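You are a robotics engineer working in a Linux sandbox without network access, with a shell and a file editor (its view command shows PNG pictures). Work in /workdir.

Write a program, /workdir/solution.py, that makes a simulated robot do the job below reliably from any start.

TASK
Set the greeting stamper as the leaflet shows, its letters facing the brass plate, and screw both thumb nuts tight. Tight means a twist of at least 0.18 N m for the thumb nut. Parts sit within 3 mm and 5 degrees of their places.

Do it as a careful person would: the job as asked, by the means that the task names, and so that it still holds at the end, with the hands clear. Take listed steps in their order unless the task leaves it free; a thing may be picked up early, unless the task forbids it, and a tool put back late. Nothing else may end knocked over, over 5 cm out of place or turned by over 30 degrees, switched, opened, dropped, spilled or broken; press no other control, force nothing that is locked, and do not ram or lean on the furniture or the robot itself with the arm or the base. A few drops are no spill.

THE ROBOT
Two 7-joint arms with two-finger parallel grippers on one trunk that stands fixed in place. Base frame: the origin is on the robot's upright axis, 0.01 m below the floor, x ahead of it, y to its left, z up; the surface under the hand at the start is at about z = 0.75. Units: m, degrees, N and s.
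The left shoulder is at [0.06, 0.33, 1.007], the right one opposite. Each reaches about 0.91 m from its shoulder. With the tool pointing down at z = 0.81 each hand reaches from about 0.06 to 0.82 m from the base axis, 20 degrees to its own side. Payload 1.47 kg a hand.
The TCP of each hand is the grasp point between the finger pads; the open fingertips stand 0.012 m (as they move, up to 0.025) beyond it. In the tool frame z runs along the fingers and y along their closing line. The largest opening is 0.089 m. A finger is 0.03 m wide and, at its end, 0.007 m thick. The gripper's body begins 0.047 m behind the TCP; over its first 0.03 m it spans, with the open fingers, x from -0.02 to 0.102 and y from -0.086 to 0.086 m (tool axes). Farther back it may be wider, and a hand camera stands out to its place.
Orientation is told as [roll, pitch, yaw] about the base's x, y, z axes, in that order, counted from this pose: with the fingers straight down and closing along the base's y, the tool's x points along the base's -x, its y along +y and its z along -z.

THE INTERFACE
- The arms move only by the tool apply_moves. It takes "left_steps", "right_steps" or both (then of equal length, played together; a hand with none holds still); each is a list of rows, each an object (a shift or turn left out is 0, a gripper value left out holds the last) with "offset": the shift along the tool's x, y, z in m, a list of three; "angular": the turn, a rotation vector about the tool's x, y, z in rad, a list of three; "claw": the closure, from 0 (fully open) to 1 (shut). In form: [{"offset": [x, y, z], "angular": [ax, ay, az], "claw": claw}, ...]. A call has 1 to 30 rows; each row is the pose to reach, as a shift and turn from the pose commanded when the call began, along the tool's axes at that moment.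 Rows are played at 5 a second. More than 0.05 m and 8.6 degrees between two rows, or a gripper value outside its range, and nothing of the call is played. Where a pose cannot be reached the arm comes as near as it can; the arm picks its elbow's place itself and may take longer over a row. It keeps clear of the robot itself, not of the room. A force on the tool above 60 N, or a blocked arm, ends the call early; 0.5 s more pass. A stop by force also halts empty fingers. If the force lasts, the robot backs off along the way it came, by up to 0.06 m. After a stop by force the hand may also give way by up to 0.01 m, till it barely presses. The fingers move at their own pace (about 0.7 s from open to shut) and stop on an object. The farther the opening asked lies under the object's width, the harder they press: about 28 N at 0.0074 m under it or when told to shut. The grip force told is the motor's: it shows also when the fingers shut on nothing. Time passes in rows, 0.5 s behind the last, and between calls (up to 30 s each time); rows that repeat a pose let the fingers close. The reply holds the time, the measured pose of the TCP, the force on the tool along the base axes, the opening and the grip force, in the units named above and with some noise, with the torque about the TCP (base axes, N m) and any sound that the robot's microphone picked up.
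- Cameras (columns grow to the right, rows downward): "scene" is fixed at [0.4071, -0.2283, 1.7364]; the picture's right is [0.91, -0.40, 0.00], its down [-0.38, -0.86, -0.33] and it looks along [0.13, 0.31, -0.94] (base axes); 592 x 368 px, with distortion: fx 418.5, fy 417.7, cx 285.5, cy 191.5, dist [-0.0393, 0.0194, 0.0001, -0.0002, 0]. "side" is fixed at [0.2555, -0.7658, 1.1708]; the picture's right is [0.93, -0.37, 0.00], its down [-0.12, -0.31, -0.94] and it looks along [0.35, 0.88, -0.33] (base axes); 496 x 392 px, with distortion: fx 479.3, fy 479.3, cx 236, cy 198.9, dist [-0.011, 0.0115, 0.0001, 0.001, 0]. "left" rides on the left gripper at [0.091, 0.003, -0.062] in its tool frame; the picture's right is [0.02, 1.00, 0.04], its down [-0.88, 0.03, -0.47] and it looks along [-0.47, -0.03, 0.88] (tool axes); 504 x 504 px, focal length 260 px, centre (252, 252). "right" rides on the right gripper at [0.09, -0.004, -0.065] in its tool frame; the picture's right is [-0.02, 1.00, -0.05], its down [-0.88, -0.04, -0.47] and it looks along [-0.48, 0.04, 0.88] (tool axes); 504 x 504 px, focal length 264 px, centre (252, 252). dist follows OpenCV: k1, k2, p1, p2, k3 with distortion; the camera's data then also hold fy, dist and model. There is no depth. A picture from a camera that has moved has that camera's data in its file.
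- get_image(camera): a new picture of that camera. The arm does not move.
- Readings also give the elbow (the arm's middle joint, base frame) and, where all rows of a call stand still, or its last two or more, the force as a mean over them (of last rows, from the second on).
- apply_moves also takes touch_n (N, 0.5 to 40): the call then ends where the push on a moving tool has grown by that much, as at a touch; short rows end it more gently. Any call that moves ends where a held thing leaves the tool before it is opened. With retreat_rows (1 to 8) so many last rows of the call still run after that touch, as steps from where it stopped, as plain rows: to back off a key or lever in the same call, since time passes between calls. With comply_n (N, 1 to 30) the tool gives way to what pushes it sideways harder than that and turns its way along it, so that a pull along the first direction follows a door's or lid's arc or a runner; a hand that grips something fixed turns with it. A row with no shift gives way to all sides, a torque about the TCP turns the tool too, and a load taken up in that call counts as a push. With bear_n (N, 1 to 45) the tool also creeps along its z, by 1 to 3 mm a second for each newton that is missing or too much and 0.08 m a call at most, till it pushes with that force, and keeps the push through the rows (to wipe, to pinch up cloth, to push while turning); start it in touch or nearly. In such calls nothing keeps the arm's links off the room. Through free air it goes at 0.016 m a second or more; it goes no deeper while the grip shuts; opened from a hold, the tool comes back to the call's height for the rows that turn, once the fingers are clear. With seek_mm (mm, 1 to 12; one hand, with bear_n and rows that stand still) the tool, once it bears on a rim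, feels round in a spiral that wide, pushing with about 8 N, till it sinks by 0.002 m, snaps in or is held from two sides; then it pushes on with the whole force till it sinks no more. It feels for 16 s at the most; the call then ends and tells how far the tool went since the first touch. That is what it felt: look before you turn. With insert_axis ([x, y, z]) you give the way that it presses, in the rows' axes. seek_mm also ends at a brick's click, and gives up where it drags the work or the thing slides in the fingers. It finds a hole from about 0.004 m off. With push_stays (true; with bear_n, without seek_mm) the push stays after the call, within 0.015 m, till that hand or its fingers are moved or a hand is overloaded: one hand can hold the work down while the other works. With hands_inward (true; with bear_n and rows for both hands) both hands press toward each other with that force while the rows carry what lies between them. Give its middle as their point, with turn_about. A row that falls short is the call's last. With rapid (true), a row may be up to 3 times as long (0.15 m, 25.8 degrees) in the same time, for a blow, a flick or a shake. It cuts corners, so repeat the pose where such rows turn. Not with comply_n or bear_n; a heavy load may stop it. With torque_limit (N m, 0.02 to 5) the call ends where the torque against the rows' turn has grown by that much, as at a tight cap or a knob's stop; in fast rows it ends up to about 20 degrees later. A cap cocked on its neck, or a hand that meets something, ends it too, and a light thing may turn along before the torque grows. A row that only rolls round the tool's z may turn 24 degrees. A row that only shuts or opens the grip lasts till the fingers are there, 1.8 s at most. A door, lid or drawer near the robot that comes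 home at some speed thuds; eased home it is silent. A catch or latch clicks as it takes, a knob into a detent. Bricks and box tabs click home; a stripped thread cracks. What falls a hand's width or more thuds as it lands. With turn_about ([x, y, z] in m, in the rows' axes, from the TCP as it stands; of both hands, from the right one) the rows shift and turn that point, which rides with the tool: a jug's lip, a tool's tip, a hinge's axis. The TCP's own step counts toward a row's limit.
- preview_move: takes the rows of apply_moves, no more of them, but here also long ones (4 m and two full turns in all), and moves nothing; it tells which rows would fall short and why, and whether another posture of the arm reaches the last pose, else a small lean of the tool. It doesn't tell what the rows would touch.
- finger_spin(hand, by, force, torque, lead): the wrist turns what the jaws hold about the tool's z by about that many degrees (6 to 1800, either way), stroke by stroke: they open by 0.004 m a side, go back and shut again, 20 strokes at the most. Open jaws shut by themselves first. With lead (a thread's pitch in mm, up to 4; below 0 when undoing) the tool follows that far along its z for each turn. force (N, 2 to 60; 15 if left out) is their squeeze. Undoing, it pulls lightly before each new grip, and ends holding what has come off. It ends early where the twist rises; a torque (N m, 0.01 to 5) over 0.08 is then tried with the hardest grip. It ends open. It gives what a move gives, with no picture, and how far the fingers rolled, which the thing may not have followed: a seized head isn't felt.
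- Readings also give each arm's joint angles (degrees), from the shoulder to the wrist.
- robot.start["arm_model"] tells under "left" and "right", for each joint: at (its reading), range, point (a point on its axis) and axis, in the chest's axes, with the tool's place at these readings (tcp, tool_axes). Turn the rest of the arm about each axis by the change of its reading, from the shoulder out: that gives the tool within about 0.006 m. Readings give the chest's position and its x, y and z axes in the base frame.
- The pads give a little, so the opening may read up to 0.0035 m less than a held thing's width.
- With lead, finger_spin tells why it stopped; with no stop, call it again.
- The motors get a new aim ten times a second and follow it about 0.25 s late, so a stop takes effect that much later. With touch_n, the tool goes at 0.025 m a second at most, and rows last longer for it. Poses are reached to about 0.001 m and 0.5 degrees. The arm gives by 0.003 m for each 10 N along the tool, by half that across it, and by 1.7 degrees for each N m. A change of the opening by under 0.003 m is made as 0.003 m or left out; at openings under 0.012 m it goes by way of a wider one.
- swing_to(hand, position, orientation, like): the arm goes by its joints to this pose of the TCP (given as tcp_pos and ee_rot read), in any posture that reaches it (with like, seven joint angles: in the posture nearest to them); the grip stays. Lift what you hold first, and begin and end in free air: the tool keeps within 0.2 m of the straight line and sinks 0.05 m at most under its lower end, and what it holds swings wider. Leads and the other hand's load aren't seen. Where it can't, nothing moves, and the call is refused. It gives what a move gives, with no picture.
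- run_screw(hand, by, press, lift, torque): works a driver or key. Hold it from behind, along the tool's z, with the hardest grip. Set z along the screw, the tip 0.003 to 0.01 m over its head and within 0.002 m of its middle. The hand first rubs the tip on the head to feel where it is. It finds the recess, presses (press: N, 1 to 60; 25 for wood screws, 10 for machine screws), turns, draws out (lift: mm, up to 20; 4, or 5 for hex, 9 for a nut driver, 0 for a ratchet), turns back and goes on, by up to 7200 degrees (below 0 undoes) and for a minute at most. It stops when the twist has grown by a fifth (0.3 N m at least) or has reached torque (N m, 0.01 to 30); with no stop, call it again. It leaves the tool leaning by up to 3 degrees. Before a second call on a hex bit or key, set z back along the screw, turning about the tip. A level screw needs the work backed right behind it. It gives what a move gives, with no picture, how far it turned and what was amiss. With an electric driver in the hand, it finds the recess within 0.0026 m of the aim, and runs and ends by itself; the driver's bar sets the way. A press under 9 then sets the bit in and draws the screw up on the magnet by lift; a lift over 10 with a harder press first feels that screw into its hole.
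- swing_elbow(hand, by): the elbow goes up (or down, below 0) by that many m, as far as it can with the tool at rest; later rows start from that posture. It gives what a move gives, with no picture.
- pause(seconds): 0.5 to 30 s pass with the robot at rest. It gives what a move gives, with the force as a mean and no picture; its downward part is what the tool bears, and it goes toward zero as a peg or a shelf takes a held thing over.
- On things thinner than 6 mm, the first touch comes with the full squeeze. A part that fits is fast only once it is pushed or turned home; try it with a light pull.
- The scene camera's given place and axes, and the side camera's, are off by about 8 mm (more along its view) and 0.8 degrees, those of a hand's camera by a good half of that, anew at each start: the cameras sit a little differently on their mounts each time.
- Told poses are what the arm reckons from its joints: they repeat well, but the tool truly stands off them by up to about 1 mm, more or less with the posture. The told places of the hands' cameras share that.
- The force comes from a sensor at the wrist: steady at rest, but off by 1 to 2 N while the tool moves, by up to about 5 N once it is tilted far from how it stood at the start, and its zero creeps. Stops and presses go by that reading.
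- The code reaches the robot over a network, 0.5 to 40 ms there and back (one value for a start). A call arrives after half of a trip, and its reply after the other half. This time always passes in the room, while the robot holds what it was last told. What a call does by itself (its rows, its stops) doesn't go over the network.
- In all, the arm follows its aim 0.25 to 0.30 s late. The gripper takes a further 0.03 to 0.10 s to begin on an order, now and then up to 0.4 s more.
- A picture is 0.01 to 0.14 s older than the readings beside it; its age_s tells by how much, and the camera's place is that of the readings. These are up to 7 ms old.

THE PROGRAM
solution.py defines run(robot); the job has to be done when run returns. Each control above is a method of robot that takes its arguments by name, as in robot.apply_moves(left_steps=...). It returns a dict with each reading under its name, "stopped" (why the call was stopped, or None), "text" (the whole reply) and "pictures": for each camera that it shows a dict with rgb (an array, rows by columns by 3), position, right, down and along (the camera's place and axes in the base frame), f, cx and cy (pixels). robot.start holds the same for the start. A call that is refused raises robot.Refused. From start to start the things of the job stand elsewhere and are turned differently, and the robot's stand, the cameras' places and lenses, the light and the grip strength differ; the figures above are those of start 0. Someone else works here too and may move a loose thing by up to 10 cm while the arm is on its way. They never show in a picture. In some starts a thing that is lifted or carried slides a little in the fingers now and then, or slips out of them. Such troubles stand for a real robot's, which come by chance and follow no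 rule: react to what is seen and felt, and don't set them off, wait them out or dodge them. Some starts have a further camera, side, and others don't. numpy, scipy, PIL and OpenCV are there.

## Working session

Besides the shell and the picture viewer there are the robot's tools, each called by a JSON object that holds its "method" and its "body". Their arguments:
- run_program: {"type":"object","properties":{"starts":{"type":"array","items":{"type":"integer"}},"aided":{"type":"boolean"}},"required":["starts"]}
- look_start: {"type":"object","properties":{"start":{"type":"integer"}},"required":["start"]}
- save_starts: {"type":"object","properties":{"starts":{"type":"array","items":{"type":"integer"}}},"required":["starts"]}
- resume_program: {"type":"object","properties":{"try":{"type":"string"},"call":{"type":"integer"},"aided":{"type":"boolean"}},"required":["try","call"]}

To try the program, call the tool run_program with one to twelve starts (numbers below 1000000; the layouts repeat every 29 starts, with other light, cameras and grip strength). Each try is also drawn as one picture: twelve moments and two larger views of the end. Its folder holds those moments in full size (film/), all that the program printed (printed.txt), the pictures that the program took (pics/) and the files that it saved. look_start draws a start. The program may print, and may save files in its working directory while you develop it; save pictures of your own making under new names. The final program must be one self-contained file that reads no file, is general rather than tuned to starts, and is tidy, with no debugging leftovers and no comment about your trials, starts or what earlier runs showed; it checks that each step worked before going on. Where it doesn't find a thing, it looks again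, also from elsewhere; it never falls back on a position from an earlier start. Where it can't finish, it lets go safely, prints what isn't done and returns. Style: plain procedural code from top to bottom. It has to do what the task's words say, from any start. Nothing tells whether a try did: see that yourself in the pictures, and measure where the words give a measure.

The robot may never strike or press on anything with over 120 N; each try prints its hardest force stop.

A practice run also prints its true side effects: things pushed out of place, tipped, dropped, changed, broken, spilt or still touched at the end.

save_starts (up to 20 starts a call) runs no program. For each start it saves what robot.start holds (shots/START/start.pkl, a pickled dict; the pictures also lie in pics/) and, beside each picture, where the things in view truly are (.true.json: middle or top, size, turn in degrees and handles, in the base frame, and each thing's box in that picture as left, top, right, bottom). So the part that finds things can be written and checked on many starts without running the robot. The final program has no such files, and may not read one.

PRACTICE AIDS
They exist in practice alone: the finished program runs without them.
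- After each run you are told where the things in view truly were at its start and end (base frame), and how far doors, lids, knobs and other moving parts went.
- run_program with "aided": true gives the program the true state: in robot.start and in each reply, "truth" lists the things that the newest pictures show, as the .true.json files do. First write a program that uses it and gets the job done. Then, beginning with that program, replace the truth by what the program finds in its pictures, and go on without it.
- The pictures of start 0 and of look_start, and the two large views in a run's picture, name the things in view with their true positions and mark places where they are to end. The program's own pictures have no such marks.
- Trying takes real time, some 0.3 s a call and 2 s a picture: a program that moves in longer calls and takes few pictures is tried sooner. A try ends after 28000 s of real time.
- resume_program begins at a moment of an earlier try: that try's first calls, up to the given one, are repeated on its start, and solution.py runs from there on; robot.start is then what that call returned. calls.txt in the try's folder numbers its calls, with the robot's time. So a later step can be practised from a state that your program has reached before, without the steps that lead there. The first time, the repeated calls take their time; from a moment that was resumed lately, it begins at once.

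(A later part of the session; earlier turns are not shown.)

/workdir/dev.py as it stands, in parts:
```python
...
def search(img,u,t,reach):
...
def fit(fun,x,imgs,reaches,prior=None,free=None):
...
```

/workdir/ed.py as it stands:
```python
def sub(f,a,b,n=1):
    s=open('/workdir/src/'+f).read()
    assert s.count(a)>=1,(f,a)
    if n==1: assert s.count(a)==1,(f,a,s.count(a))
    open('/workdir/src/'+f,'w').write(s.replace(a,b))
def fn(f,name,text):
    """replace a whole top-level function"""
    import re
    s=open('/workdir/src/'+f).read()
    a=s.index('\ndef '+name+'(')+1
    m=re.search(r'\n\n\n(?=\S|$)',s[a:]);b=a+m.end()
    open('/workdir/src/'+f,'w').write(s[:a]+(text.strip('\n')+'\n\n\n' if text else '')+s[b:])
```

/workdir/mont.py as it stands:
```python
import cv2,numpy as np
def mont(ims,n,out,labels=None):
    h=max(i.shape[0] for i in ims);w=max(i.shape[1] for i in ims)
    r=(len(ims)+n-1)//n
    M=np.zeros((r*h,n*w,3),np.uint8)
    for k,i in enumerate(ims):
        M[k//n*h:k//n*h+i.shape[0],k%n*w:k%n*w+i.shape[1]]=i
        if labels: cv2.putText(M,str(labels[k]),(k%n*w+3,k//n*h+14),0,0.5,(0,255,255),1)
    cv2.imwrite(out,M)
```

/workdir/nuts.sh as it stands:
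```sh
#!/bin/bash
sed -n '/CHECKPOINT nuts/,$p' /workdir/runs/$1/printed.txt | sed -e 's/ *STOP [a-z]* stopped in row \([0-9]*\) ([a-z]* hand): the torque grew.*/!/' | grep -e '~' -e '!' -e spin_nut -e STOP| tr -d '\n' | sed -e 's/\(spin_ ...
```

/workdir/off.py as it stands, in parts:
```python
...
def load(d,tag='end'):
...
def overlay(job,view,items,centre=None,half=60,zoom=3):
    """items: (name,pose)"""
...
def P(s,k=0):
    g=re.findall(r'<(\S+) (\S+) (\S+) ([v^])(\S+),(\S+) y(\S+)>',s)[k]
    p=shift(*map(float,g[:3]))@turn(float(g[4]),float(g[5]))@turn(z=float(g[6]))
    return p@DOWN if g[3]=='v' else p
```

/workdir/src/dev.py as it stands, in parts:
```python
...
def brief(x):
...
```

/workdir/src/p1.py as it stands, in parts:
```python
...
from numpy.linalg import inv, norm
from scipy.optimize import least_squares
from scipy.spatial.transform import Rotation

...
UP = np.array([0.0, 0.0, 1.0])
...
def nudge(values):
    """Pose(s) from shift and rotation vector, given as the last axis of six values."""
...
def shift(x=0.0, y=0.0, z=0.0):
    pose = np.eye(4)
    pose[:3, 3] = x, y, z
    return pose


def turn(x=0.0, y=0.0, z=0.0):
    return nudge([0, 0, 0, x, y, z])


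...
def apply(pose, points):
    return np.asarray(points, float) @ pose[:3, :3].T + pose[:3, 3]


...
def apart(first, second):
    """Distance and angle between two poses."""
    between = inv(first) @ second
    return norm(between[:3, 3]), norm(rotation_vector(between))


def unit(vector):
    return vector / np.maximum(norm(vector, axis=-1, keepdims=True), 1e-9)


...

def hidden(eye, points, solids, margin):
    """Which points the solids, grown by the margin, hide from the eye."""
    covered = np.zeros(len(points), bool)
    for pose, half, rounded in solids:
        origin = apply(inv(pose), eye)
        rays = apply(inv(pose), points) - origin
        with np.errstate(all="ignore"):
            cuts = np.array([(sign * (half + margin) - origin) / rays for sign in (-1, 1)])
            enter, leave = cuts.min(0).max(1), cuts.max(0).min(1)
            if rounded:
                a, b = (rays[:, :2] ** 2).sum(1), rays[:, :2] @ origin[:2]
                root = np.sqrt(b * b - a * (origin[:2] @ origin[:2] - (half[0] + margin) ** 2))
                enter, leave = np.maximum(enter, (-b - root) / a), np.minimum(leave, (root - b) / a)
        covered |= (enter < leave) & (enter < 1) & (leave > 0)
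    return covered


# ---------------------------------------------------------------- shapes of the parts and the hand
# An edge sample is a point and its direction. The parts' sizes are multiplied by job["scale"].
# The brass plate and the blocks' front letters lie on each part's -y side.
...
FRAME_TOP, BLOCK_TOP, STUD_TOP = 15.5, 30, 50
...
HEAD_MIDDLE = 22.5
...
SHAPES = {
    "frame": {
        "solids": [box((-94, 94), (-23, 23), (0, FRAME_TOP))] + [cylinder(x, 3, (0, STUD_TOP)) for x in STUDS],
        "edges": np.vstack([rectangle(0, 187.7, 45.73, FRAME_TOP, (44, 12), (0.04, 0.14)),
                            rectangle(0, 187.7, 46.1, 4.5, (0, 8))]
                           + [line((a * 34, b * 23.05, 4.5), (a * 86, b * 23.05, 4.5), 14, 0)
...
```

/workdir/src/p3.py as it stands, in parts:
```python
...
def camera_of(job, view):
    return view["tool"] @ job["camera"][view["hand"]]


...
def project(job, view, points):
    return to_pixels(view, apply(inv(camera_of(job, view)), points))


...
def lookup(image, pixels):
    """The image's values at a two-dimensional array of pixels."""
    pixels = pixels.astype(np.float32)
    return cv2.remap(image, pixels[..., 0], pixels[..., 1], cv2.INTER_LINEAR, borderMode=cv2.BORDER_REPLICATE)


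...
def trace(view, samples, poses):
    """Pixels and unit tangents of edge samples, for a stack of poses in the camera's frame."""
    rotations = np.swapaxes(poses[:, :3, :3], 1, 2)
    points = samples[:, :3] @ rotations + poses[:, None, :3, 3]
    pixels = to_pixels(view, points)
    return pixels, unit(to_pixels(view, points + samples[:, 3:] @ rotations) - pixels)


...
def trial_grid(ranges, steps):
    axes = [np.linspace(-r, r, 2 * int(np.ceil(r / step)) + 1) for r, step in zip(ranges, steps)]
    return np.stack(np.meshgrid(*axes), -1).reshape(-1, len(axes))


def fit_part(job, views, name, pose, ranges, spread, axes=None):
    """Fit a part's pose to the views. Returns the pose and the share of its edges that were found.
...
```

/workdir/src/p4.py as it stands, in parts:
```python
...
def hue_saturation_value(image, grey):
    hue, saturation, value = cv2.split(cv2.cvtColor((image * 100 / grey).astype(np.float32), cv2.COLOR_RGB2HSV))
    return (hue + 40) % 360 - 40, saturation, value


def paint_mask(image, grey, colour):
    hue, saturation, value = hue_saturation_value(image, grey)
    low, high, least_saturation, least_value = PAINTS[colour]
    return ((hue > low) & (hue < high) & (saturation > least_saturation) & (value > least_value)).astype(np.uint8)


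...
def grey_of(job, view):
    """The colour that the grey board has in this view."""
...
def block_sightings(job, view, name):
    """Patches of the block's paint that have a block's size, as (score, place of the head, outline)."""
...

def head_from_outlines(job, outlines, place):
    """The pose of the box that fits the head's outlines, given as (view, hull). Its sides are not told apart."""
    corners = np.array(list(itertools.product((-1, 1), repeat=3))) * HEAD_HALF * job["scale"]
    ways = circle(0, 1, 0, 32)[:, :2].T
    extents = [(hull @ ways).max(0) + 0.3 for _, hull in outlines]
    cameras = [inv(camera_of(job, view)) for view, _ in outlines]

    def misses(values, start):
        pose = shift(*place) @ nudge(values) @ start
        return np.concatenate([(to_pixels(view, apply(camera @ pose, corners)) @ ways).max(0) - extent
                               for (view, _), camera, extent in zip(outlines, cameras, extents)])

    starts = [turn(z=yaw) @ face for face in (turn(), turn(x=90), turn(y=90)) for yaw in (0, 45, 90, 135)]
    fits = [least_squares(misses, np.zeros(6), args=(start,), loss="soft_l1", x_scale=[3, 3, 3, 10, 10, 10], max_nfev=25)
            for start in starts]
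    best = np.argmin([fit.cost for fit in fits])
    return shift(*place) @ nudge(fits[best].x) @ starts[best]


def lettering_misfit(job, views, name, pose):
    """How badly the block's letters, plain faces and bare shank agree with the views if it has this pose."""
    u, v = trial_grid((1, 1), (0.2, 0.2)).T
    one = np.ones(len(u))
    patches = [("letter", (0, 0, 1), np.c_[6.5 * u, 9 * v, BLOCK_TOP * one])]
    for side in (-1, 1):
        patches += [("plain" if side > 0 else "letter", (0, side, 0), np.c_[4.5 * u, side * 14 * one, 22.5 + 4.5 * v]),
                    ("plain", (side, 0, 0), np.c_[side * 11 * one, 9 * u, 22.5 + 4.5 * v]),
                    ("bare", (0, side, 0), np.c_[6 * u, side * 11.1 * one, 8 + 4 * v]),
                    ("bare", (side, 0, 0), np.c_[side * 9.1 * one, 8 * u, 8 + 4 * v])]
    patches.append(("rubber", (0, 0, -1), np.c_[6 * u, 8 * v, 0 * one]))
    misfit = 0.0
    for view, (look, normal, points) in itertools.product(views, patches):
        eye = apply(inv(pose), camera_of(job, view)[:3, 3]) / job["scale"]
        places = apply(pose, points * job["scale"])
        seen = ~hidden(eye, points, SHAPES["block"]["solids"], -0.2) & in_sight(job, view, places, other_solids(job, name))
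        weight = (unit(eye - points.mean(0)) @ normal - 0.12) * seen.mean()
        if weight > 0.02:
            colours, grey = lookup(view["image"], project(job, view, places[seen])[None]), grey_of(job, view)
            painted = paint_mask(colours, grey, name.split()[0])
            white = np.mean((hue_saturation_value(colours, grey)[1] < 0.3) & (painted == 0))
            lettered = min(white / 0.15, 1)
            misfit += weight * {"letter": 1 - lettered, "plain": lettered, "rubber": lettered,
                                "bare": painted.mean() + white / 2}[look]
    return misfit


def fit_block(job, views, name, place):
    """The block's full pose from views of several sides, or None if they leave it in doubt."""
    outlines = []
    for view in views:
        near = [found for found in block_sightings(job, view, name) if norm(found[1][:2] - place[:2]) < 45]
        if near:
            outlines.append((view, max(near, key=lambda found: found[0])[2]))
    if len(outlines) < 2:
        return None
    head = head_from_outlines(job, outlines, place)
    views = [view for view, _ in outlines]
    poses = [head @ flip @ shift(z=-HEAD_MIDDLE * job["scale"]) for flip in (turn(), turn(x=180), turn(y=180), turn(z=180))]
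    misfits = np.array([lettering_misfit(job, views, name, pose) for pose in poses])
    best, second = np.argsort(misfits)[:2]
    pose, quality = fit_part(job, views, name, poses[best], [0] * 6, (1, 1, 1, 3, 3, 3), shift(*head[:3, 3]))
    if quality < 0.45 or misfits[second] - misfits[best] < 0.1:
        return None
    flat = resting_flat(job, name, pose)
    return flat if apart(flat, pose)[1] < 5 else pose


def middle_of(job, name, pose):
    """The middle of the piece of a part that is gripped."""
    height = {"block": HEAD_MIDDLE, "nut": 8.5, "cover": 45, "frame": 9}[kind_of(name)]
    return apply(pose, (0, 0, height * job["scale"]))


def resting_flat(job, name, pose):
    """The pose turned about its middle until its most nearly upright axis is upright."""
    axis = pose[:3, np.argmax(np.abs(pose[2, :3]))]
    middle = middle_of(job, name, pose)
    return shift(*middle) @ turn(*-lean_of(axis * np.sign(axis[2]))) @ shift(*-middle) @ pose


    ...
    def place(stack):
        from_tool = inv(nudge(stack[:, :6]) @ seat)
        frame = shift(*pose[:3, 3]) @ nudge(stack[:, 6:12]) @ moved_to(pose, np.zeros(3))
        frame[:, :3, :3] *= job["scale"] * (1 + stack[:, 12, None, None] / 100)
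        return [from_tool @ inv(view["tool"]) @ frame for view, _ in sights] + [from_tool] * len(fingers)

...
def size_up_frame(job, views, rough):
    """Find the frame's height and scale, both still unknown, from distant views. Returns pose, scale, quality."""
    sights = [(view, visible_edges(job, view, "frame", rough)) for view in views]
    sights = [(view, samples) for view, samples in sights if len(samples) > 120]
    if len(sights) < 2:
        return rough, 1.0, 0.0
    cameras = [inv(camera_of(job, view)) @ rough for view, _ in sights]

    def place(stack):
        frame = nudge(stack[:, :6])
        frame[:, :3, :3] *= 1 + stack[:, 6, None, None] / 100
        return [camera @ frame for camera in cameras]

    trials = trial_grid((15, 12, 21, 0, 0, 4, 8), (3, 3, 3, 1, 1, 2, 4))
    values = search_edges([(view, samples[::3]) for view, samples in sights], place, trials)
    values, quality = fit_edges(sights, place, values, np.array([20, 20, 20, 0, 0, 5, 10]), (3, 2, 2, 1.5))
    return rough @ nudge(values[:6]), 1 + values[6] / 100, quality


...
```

View /workdir/v/a.png

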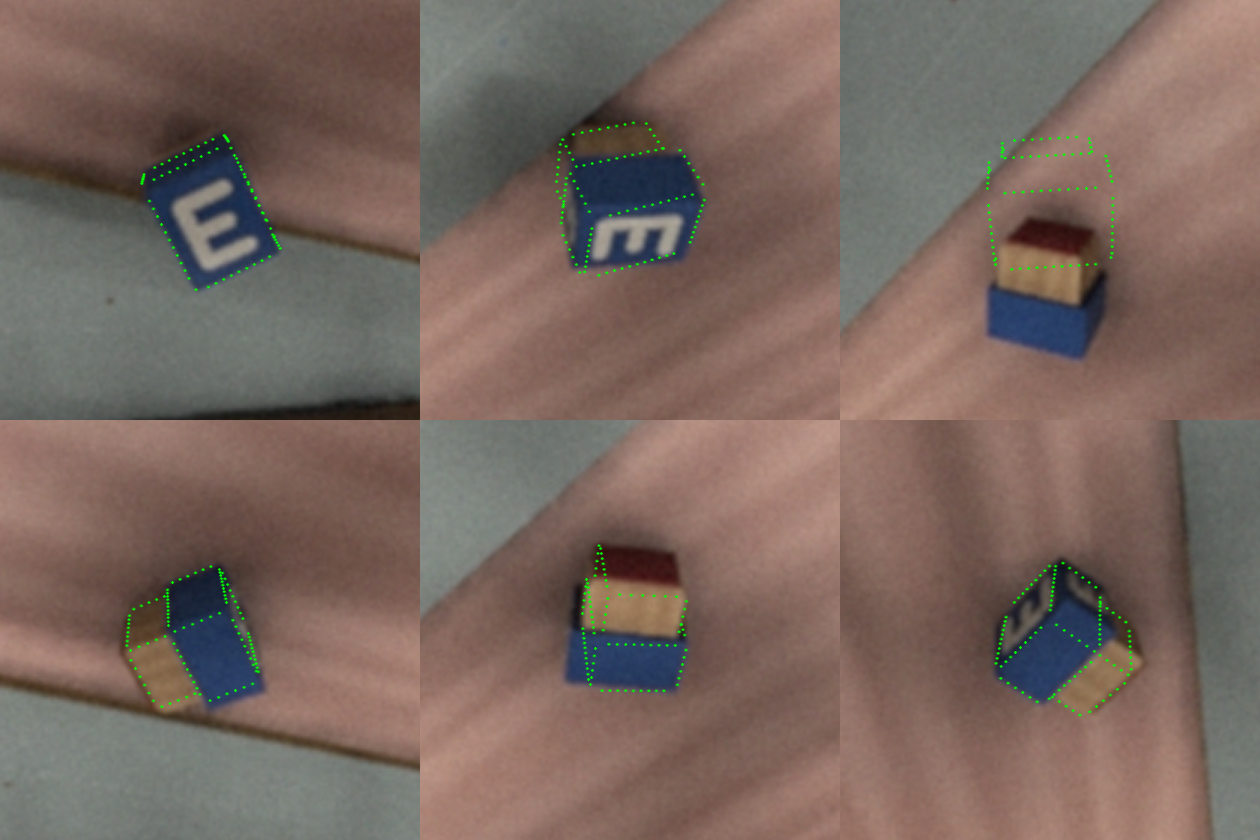

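```bash
cd /workdir && for s in 0 3 12 26; do grep -h -E 'fit_part \(view[0-9]+ view.*block' runs/022_start$s/printed.txt | sed -e 's/.*) \([a-z]\)[a-z]* block.* \([0-9.]*\)) *$/\1\2/' | tr '\n' ' '; echo; done; cat > t9.py <<'E'
from off import *
job,V=load('runs/022_start26','blue')
ims=[]
for n in [28,29,73,91,92,93]:
    v=V[n];m=paint_mask(v['image'],grey_of(job,v),'blue');v['rgb']=v['rgb'].copy();v['rgb'][m>0,0]=200
    ims.append(overlay(job,v,[],centre=np.array([515,100,750.]),half=70,zoom=2))
    print(v['grey'])
cv2.imwrite('v/a.png',np.vstack([np.hstack(ims[:3]),np.hstack(ims[3:])]))
v=V[93];c=project(job,v,np.array([[505,110,748.]]))[0].astype(int);h,s,val=hue_saturation_value(v['image'],v['grey'])
sl=np.s_[c[1]-20:c[1]+10:4,c[0]-20:c[0]+20:4]
print(h[sl].astype(int));print((s[sl]*100).astype(int));print(val[sl].astype(int))
E
python t9.py
```

```text
g0.88 r0.96 b0.83 p0.52 o0.89 r0.88 p0.79 p0.89 g0.93 g0.89 
o0.76 b0.86 p0.91 r0.88 g0.58 r0.91 g0.89 o0.76 o0.89 
o0.84 r0.77 b0.76 g0.88 p0.55 p0.75 p0.89 g0.94 b0.93 o0.94 
p0.86 g0.85 b0.41 b0.55 o0.39 o0.36 o0.59 o0.40 o0.50 r0.84 r0.74 p0.81 b0.40 b0.48 b0.28 b0.38 b0.31 b0.51 b0.25 b0.50 b0.27 b0.37 b0.41 b0.52 b0.38 b0.47 b0.30 b0.43 b0.35 b0.49 b0.31 b0.46 b0.34 b0.49 b0.30 b0.51 
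[110.5 115.5 110. ]
[121.07 124.53 119.04]
[115.58 121.12 115.55]
[119.78 125.43 119.59]
[127.32 132.55 126.87]
[115.87 121.41 115.91]
[[  7   6   4   5 291 229  -3 -30   6   6]
 [  7  11   6 -36   0 230  -5  -8 -39   6]
 [ 10   0 308 266  11 222 228  -4   9   7]
 [  5 266   9   4 246 223 222 226 252   5]
 [ -6 311  16 258 223 222 221 223 222 238]
 [-24  11 254 222 224 221 222 221 223 231]
 [-38 256 223 223 223 222 223 222 234  18]
 [233 221 221 221 222 221 223 242  18  25]]
[[27 26 28 25 13 39  9 18 26 28]
 [27 26 25 16 12 41 11 11 14 26]
 [31 23 15 20 15 49 35 11 18 26]
 [28 24 12 13 20 55 56 52 16 21]
 [20  9 16 14 55 58 57 57 55 28]
 [12 17 15 55 56 58 56 57 58 38]
 [12 15 53 56 56 58 56 57 34 31]
 [42 55 58 58 56 58 56 28 31 42]]
[[ 93  93  87  76  38  30  45  45  70  77]
 [ 81  81  76  42  62  35  62  48  31  66]
 [ 73  67  40  37  70  43  43  64  52  59]
 [ 65  40  73  66  50  74  75  55  41  50]
 [ 49  44  81  61  71  76  76  76  67  40]
 [ 52  75  60  71  78  79  80  80  80  73]
 [ 54  54  74  79  80  80  82  82  77 114]
 [ 42  70  80  81  82  84  84  77 120 119]]
```

View /workdir/v/a.png

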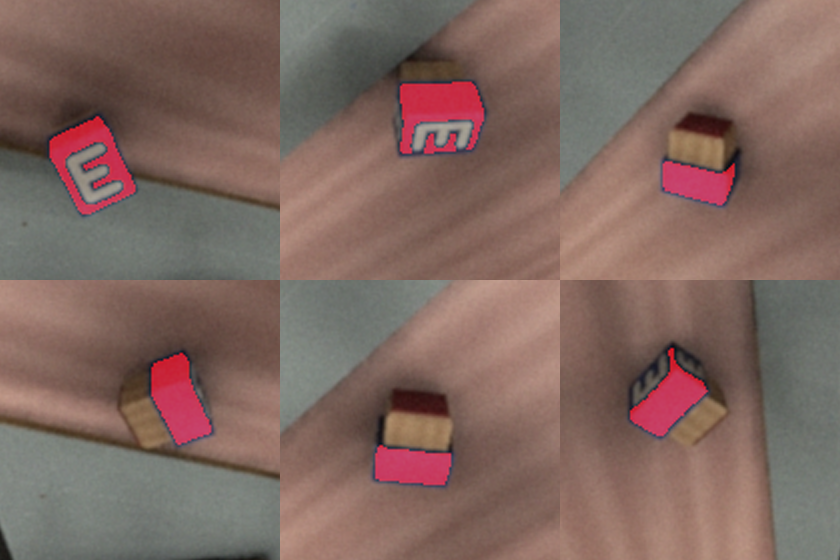

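```bash
cd /workdir && cp -r src src_bak1 && python - <<'E'
from ed import *
fn('p1.py','hidden','''
def hidden(eye, points, solids, margin):
    """Which points the solids, grown by the margin, hide from the eye, or from each of a column of eyes."""
    covered = np.zeros(np.shape(points - eye)[:-1], bool)
    for pose, half, rounded in solids:
        origin = (eye - pose[:3, 3]) @ pose[:3, :3]
        rays = (points - pose[:3, 3]) @ pose[:3, :3] - origin
        enter, leave = 0.0, 1.0
        with np.errstate(all="ignore"):
            for axis in range(3):
                middle, width = -origin[..., axis] / rays[..., axis], (half[axis] + margin) / np.abs(rays[..., axis])
                enter, leave = np.fmax(enter, middle - width), np.fmin(leave, middle + width)
            if rounded:
                a, b, c = ((u * v)[..., :2].sum(-1) for u, v in ((rays, rays), (rays, origin), (origin, origin)))
                root = np.sqrt(b * b - a * (c - (half[0] + margin) ** 2))
                enter, leave = np.maximum(enter, (-b - root) / a), np.minimum(leave, (root - b) / a)
        covered |= enter < leave
    return covered
''')
fn('p3.py','search_edges','''
def edge_clarity(image, pixels, tangents, span=1.5):
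    """From -1 to 1, how clearly the image shows an edge along each tangent."""
    across, along = (norm(lookup(image, pixels + way) - lookup(image, pixels - way), axis=2)
                     for way in (tangents[..., ::-1] * [span, -span], tangents * span))
    return np.tanh((across - along) / 35)


def search_edges(sights, place, trials):
    """Of the trial parameters, those that put the samples on the clearest edges.

    `sights` lists (view, samples); `place` maps a stack of parameters to a stack of poses for each sight.
    """
    softened = [cv2.GaussianBlur(view["image"], (0, 0), 0.9) for view, _ in sights]
    scores = [sum(edge_clarity(image, *trace(view, samples, poses)).sum(1)
                  for (view, samples), image, poses in zip(sights, softened, place(batch)))
              for batch in np.array_split(trials, 1 + len(trials) // 1500)]
    return trials[np.argmax(np.concatenate(scores))]
''')
fn('p4.py','head_from_outlines','''
def block_faces(step):
    """Patches on a block, as (how it looks, outward normal, points)."""
    u, v = trial_grid((1, 1), (step, step)).T
    one = np.ones(len(u))
    patches = [("letter", (0, 0, 1), np.c_[6.5 * u, 9 * v, BLOCK_TOP * one]),
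               ("rubber", (0, 0, -1), np.c_[6 * u, 8 * v, 0 * one])]
    for side in (-1, 1):
        patches += [("plain" if side > 0 else "letter", (0, side, 0), np.c_[4.5 * u, side * 14 * one, 22.5 + 4.5 * v]),
                    ("plain", (side, 0, 0), np.c_[side * 11 * one, 9 * u, 22.5 + 4.5 * v]),
                    ("bare", (0, side, 0), np.c_[6 * u, side * 11.1 * one, 8 + 4 * v]),
                    ("bare", (side, 0, 0), np.c_[side * 9.1 * one, 8 * u, 8 + 4 * v])]
    return patches


@functools.cache
def block_skin():
    """Evenly spread points on a block's head and shank, and their outward normals."""
    points, normals = [], []
    for (pose, half, _), normal in itertools.product(SHAPES["block"]["solids"], np.r_[np.eye(3), -np.eye(3)]):
        grid = trial_grid((half - 2.5) * (normal == 0), [6.3] * 3)
        points.append(apply(pose, grid + normal * half))
        normals.append(0 * grid + normal)
    return np.vstack(points), np.vstack(normals)


def block_scores(job, view, paint, poses, blur):
    """How well each of a stack of block poses puts its edges on edges and its head on the paint."""
    shape, (points, normals) = SHAPES["block"], block_skin()
    in_camera = inv(camera_of(job, view)) @ poses @ np.diag([job["scale"]] * 3 + [1])
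    eyes, edges = inv(in_camera)[:, None, :3, 3], shape["edges"][::2]
    image, paint = (cv2.GaussianBlur(layer, (0, 0), blur) for layer in (view["image"], paint.astype(np.float32)))
    clarity = edge_clarity(image, *trace(view, edges, in_camera), 1.5 * blur)
    painted = lookup(paint, trace(view, np.c_[points, normals], in_camera)[0])
    gain = np.where(points[:, 2] > 14.9, painted - 0.35, -painted)
    area = np.maximum(unit(eyes[:, 0]) @ normals.T, 0) * ~hidden(eyes, points, shape["solids"], -0.3)
    return ((clarity - 0.15) * ~hidden(eyes, edges[:, :3], shape["solids"], -0.3)).sum(1) + (gain * area).sum(1)


def search_block(job, views, name, middle, upright):
    """Likely poses of a block whose head is about at this middle, by rounds of trials round the best so far."""
    paints = [paint_mask(view["image"], grey_of(job, view), name.split()[0]) for view in views]
    to_foot, chance = shift(z=-HEAD_MIDDLE * job["scale"]), np.random.default_rng(0)
    turns = trial_grid((0, 0, 90), [7.5] * 3) if upright else Rotation.random(1500, chance).as_rotvec(degrees=True)
    heads = (shift(*middle) @ nudge(np.c_[0 * turns, turns]))[:, None]
    for kept, spread, blur in ((60, 3, 3), (24, 2, 3), (12, 1.4, 2), (8, 1, 1.5), (6, 0.6, 1.2), (4, 0, 1)):
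        poses = heads.reshape(-1, 4, 4) @ to_foot
        scores = sum(block_scores(job, view, paint, poses, blur) for view, paint in zip(views, paints))
        scores = scores.reshape(heads.shape[:2])
        best = np.argsort(-scores.max(1))[:kept // 4 if upright else kept]
        changes = chance.normal(0, spread, (len(best), 720 // kept, 6)) * ([1, 1, 1, 0, 0, 3] if upright else [1, 1, 1, 3, 3, 3])
        changes[:, 0] = 0
        heads = heads[best, scores[best].argmax(1), None] @ nudge(changes)
    return heads[:, 0] @ to_foot
''')
s=open('src/p4.py').read()
a=s.index('    u, v = trial_grid((1, 1), (0.2, 0.2)).T');b=s.index('    misfit = 0.0')
s=s[:a]+s[b:]
s=s.replace('in itertools.product(views, patches)','in itertools.product(views, block_faces())').replace('def block_faces(step)','def block_faces()').replace('trial_grid((1, 1), (step, step))','trial_grid((1, 1), (0.2, 0.2))')
open('src/p4.py','w').write(s)
sub('p1.py','from scipy.optimize import least_squares\n','')
fn('p4.py','fit_block','''
def fit_block(job, views, name, place):
    """The block's full pose from views of several sides, or None if they leave it in doubt."""
    showing, across, through = [], np.diag([0, 0, 0.02]), 0.02 * UP * place
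    for view in views:
        near = [found for found in block_sightings(job, view, name) if norm(found[1][:2] - place[:2]) < 45]
        if near:
            spot = max(near, key=lambda found: found[0])[1]
            ray = unit(spot - camera_of(job, view)[:3, 3])
            across, through = across + np.eye(3) - np.outer(ray, ray), through + spot - ray * (ray @ spot)
            showing.append(view)
    if len(showing) < 2:
        return None
    fits = []
    for upright in (True, False):
        for pose in search_block(job, showing, name, np.linalg.solve(across, through), upright):
            pose, quality = fit_part(job, showing, name, pose, [0] * 6, (2, 2, 2, 6, 6, 6), shift(*middle_of(job, name, pose)))
            misfits = [lettering_misfit(job, showing, name, pose @ turn(z=yaw)) for yaw in (0, 180)]
            fits.append((quality - 0.2 * min(misfits) / len(showing), np.ptp(misfits), pose @ turn(z=180 * np.argmin(misfits))))
        merit, certainty, pose = max(fits, key=lambda fit: fit[0])
        if merit > 0.7:
            break
    job["dbg"] = [(round(f[0],2),round(f[1],2)) for f in fits], pose
    if merit < (0.62 if len(views) < 3 else 0.48) or certainty < 0.1:
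        return None
    flat = resting_flat(job, name, pose)
    return flat if apart(flat, pose)[1] < 5 else pose
''')
E
cat > t10.py <<'E'
from off import *
ims=[];lab=[]
for r in sys.argv[2:]:
    job,V=load('runs/'+r);job['held']={}
    for l in open(f'runs/{r}/printed.txt'):
        m=re.search(r'fit_part \((view\d+ view[^)]*)\) (\w+ block) -> \((<.*>) (\S+)\)',l)
        if not m or float(m[4])>float(sys.argv[1]): continue
        if r=='022_start26' and 625<int(l.split()[0])<790: continue
        vs=[V[int(x[4:])] for x in m[1].split()];name=m[2];old=P(m[3]);job['parts']={}
        t=time.process_time();p=fit_block(job,vs,name,middle_of(job,name,old));t=time.process_time()-t
        q=job['dbg'][1]
        print(r[-2:],m[1].replace('view',''),name[:3],m[4],'OK' if p is not None else 'no',brief(q),'%.1f %.0f'%apart(old,q),' '.join('%.2f/%.1f'%x for x in job['dbg'][0]),'%.1fs'%t)
        ims.append(overlay(job,vs[-1],[(name,q)],half=50,zoom=1.8));lab.append(r[-2:]+' '+m[1].replace('view',''))
mont(ims,8,'v/a.png',lab)
E
python t10.py 0.8 022_start0 022_start3 022_start12 022_start26
```

```text
Traceback (most recent call last):
  File "/workdir/t10.py", line 10, in <module>
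    t=time.process_time();p=fit_block(job,vs,name,middle_of(job,name,old));t=time.process_time()-t
                            ~~~~~~~~~^^^^^^^^^^^^^^^^^^^^^^^^^^^^^^^^^^^^^
  File "<string>", line 975, in fit_block
  File "<string>", line 939, in search_block
  File "<string>", line 26, in nudge
  File "scipy/spatial/transform/_rotation.pyx", line 1280, in scipy.spatial.transform._rotation.Rotation.from_rotvec
ValueError: Expected `rot_vec` to have shape (3,) or (N, 3), got (15, 12, 3)
```

View /workdir/v/a.png

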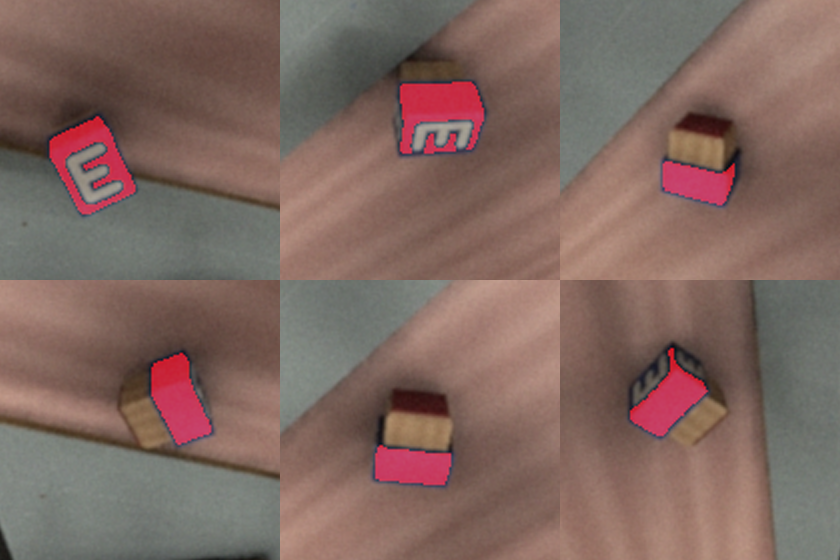

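```bash
cd /workdir && wc -l src/*.py && cat build.sh
```

```text
   52 src/dev.py
  276 src/p1.py
  158 src/p2.py
  198 src/p3.py
  515 src/p4.py
  277 src/p5.py
   83 src/p5b.py
  228 src/p6.py
   10 src/x1.py
   18 src/x2.py
   10 src/x3.py
 1825 total
#!/bin/bash
cd /workdir; cat src/p[1-5].py src/p5b.py src/p6.py src/dev.py src/$1.py > solution.py; python -c "import solution"
```

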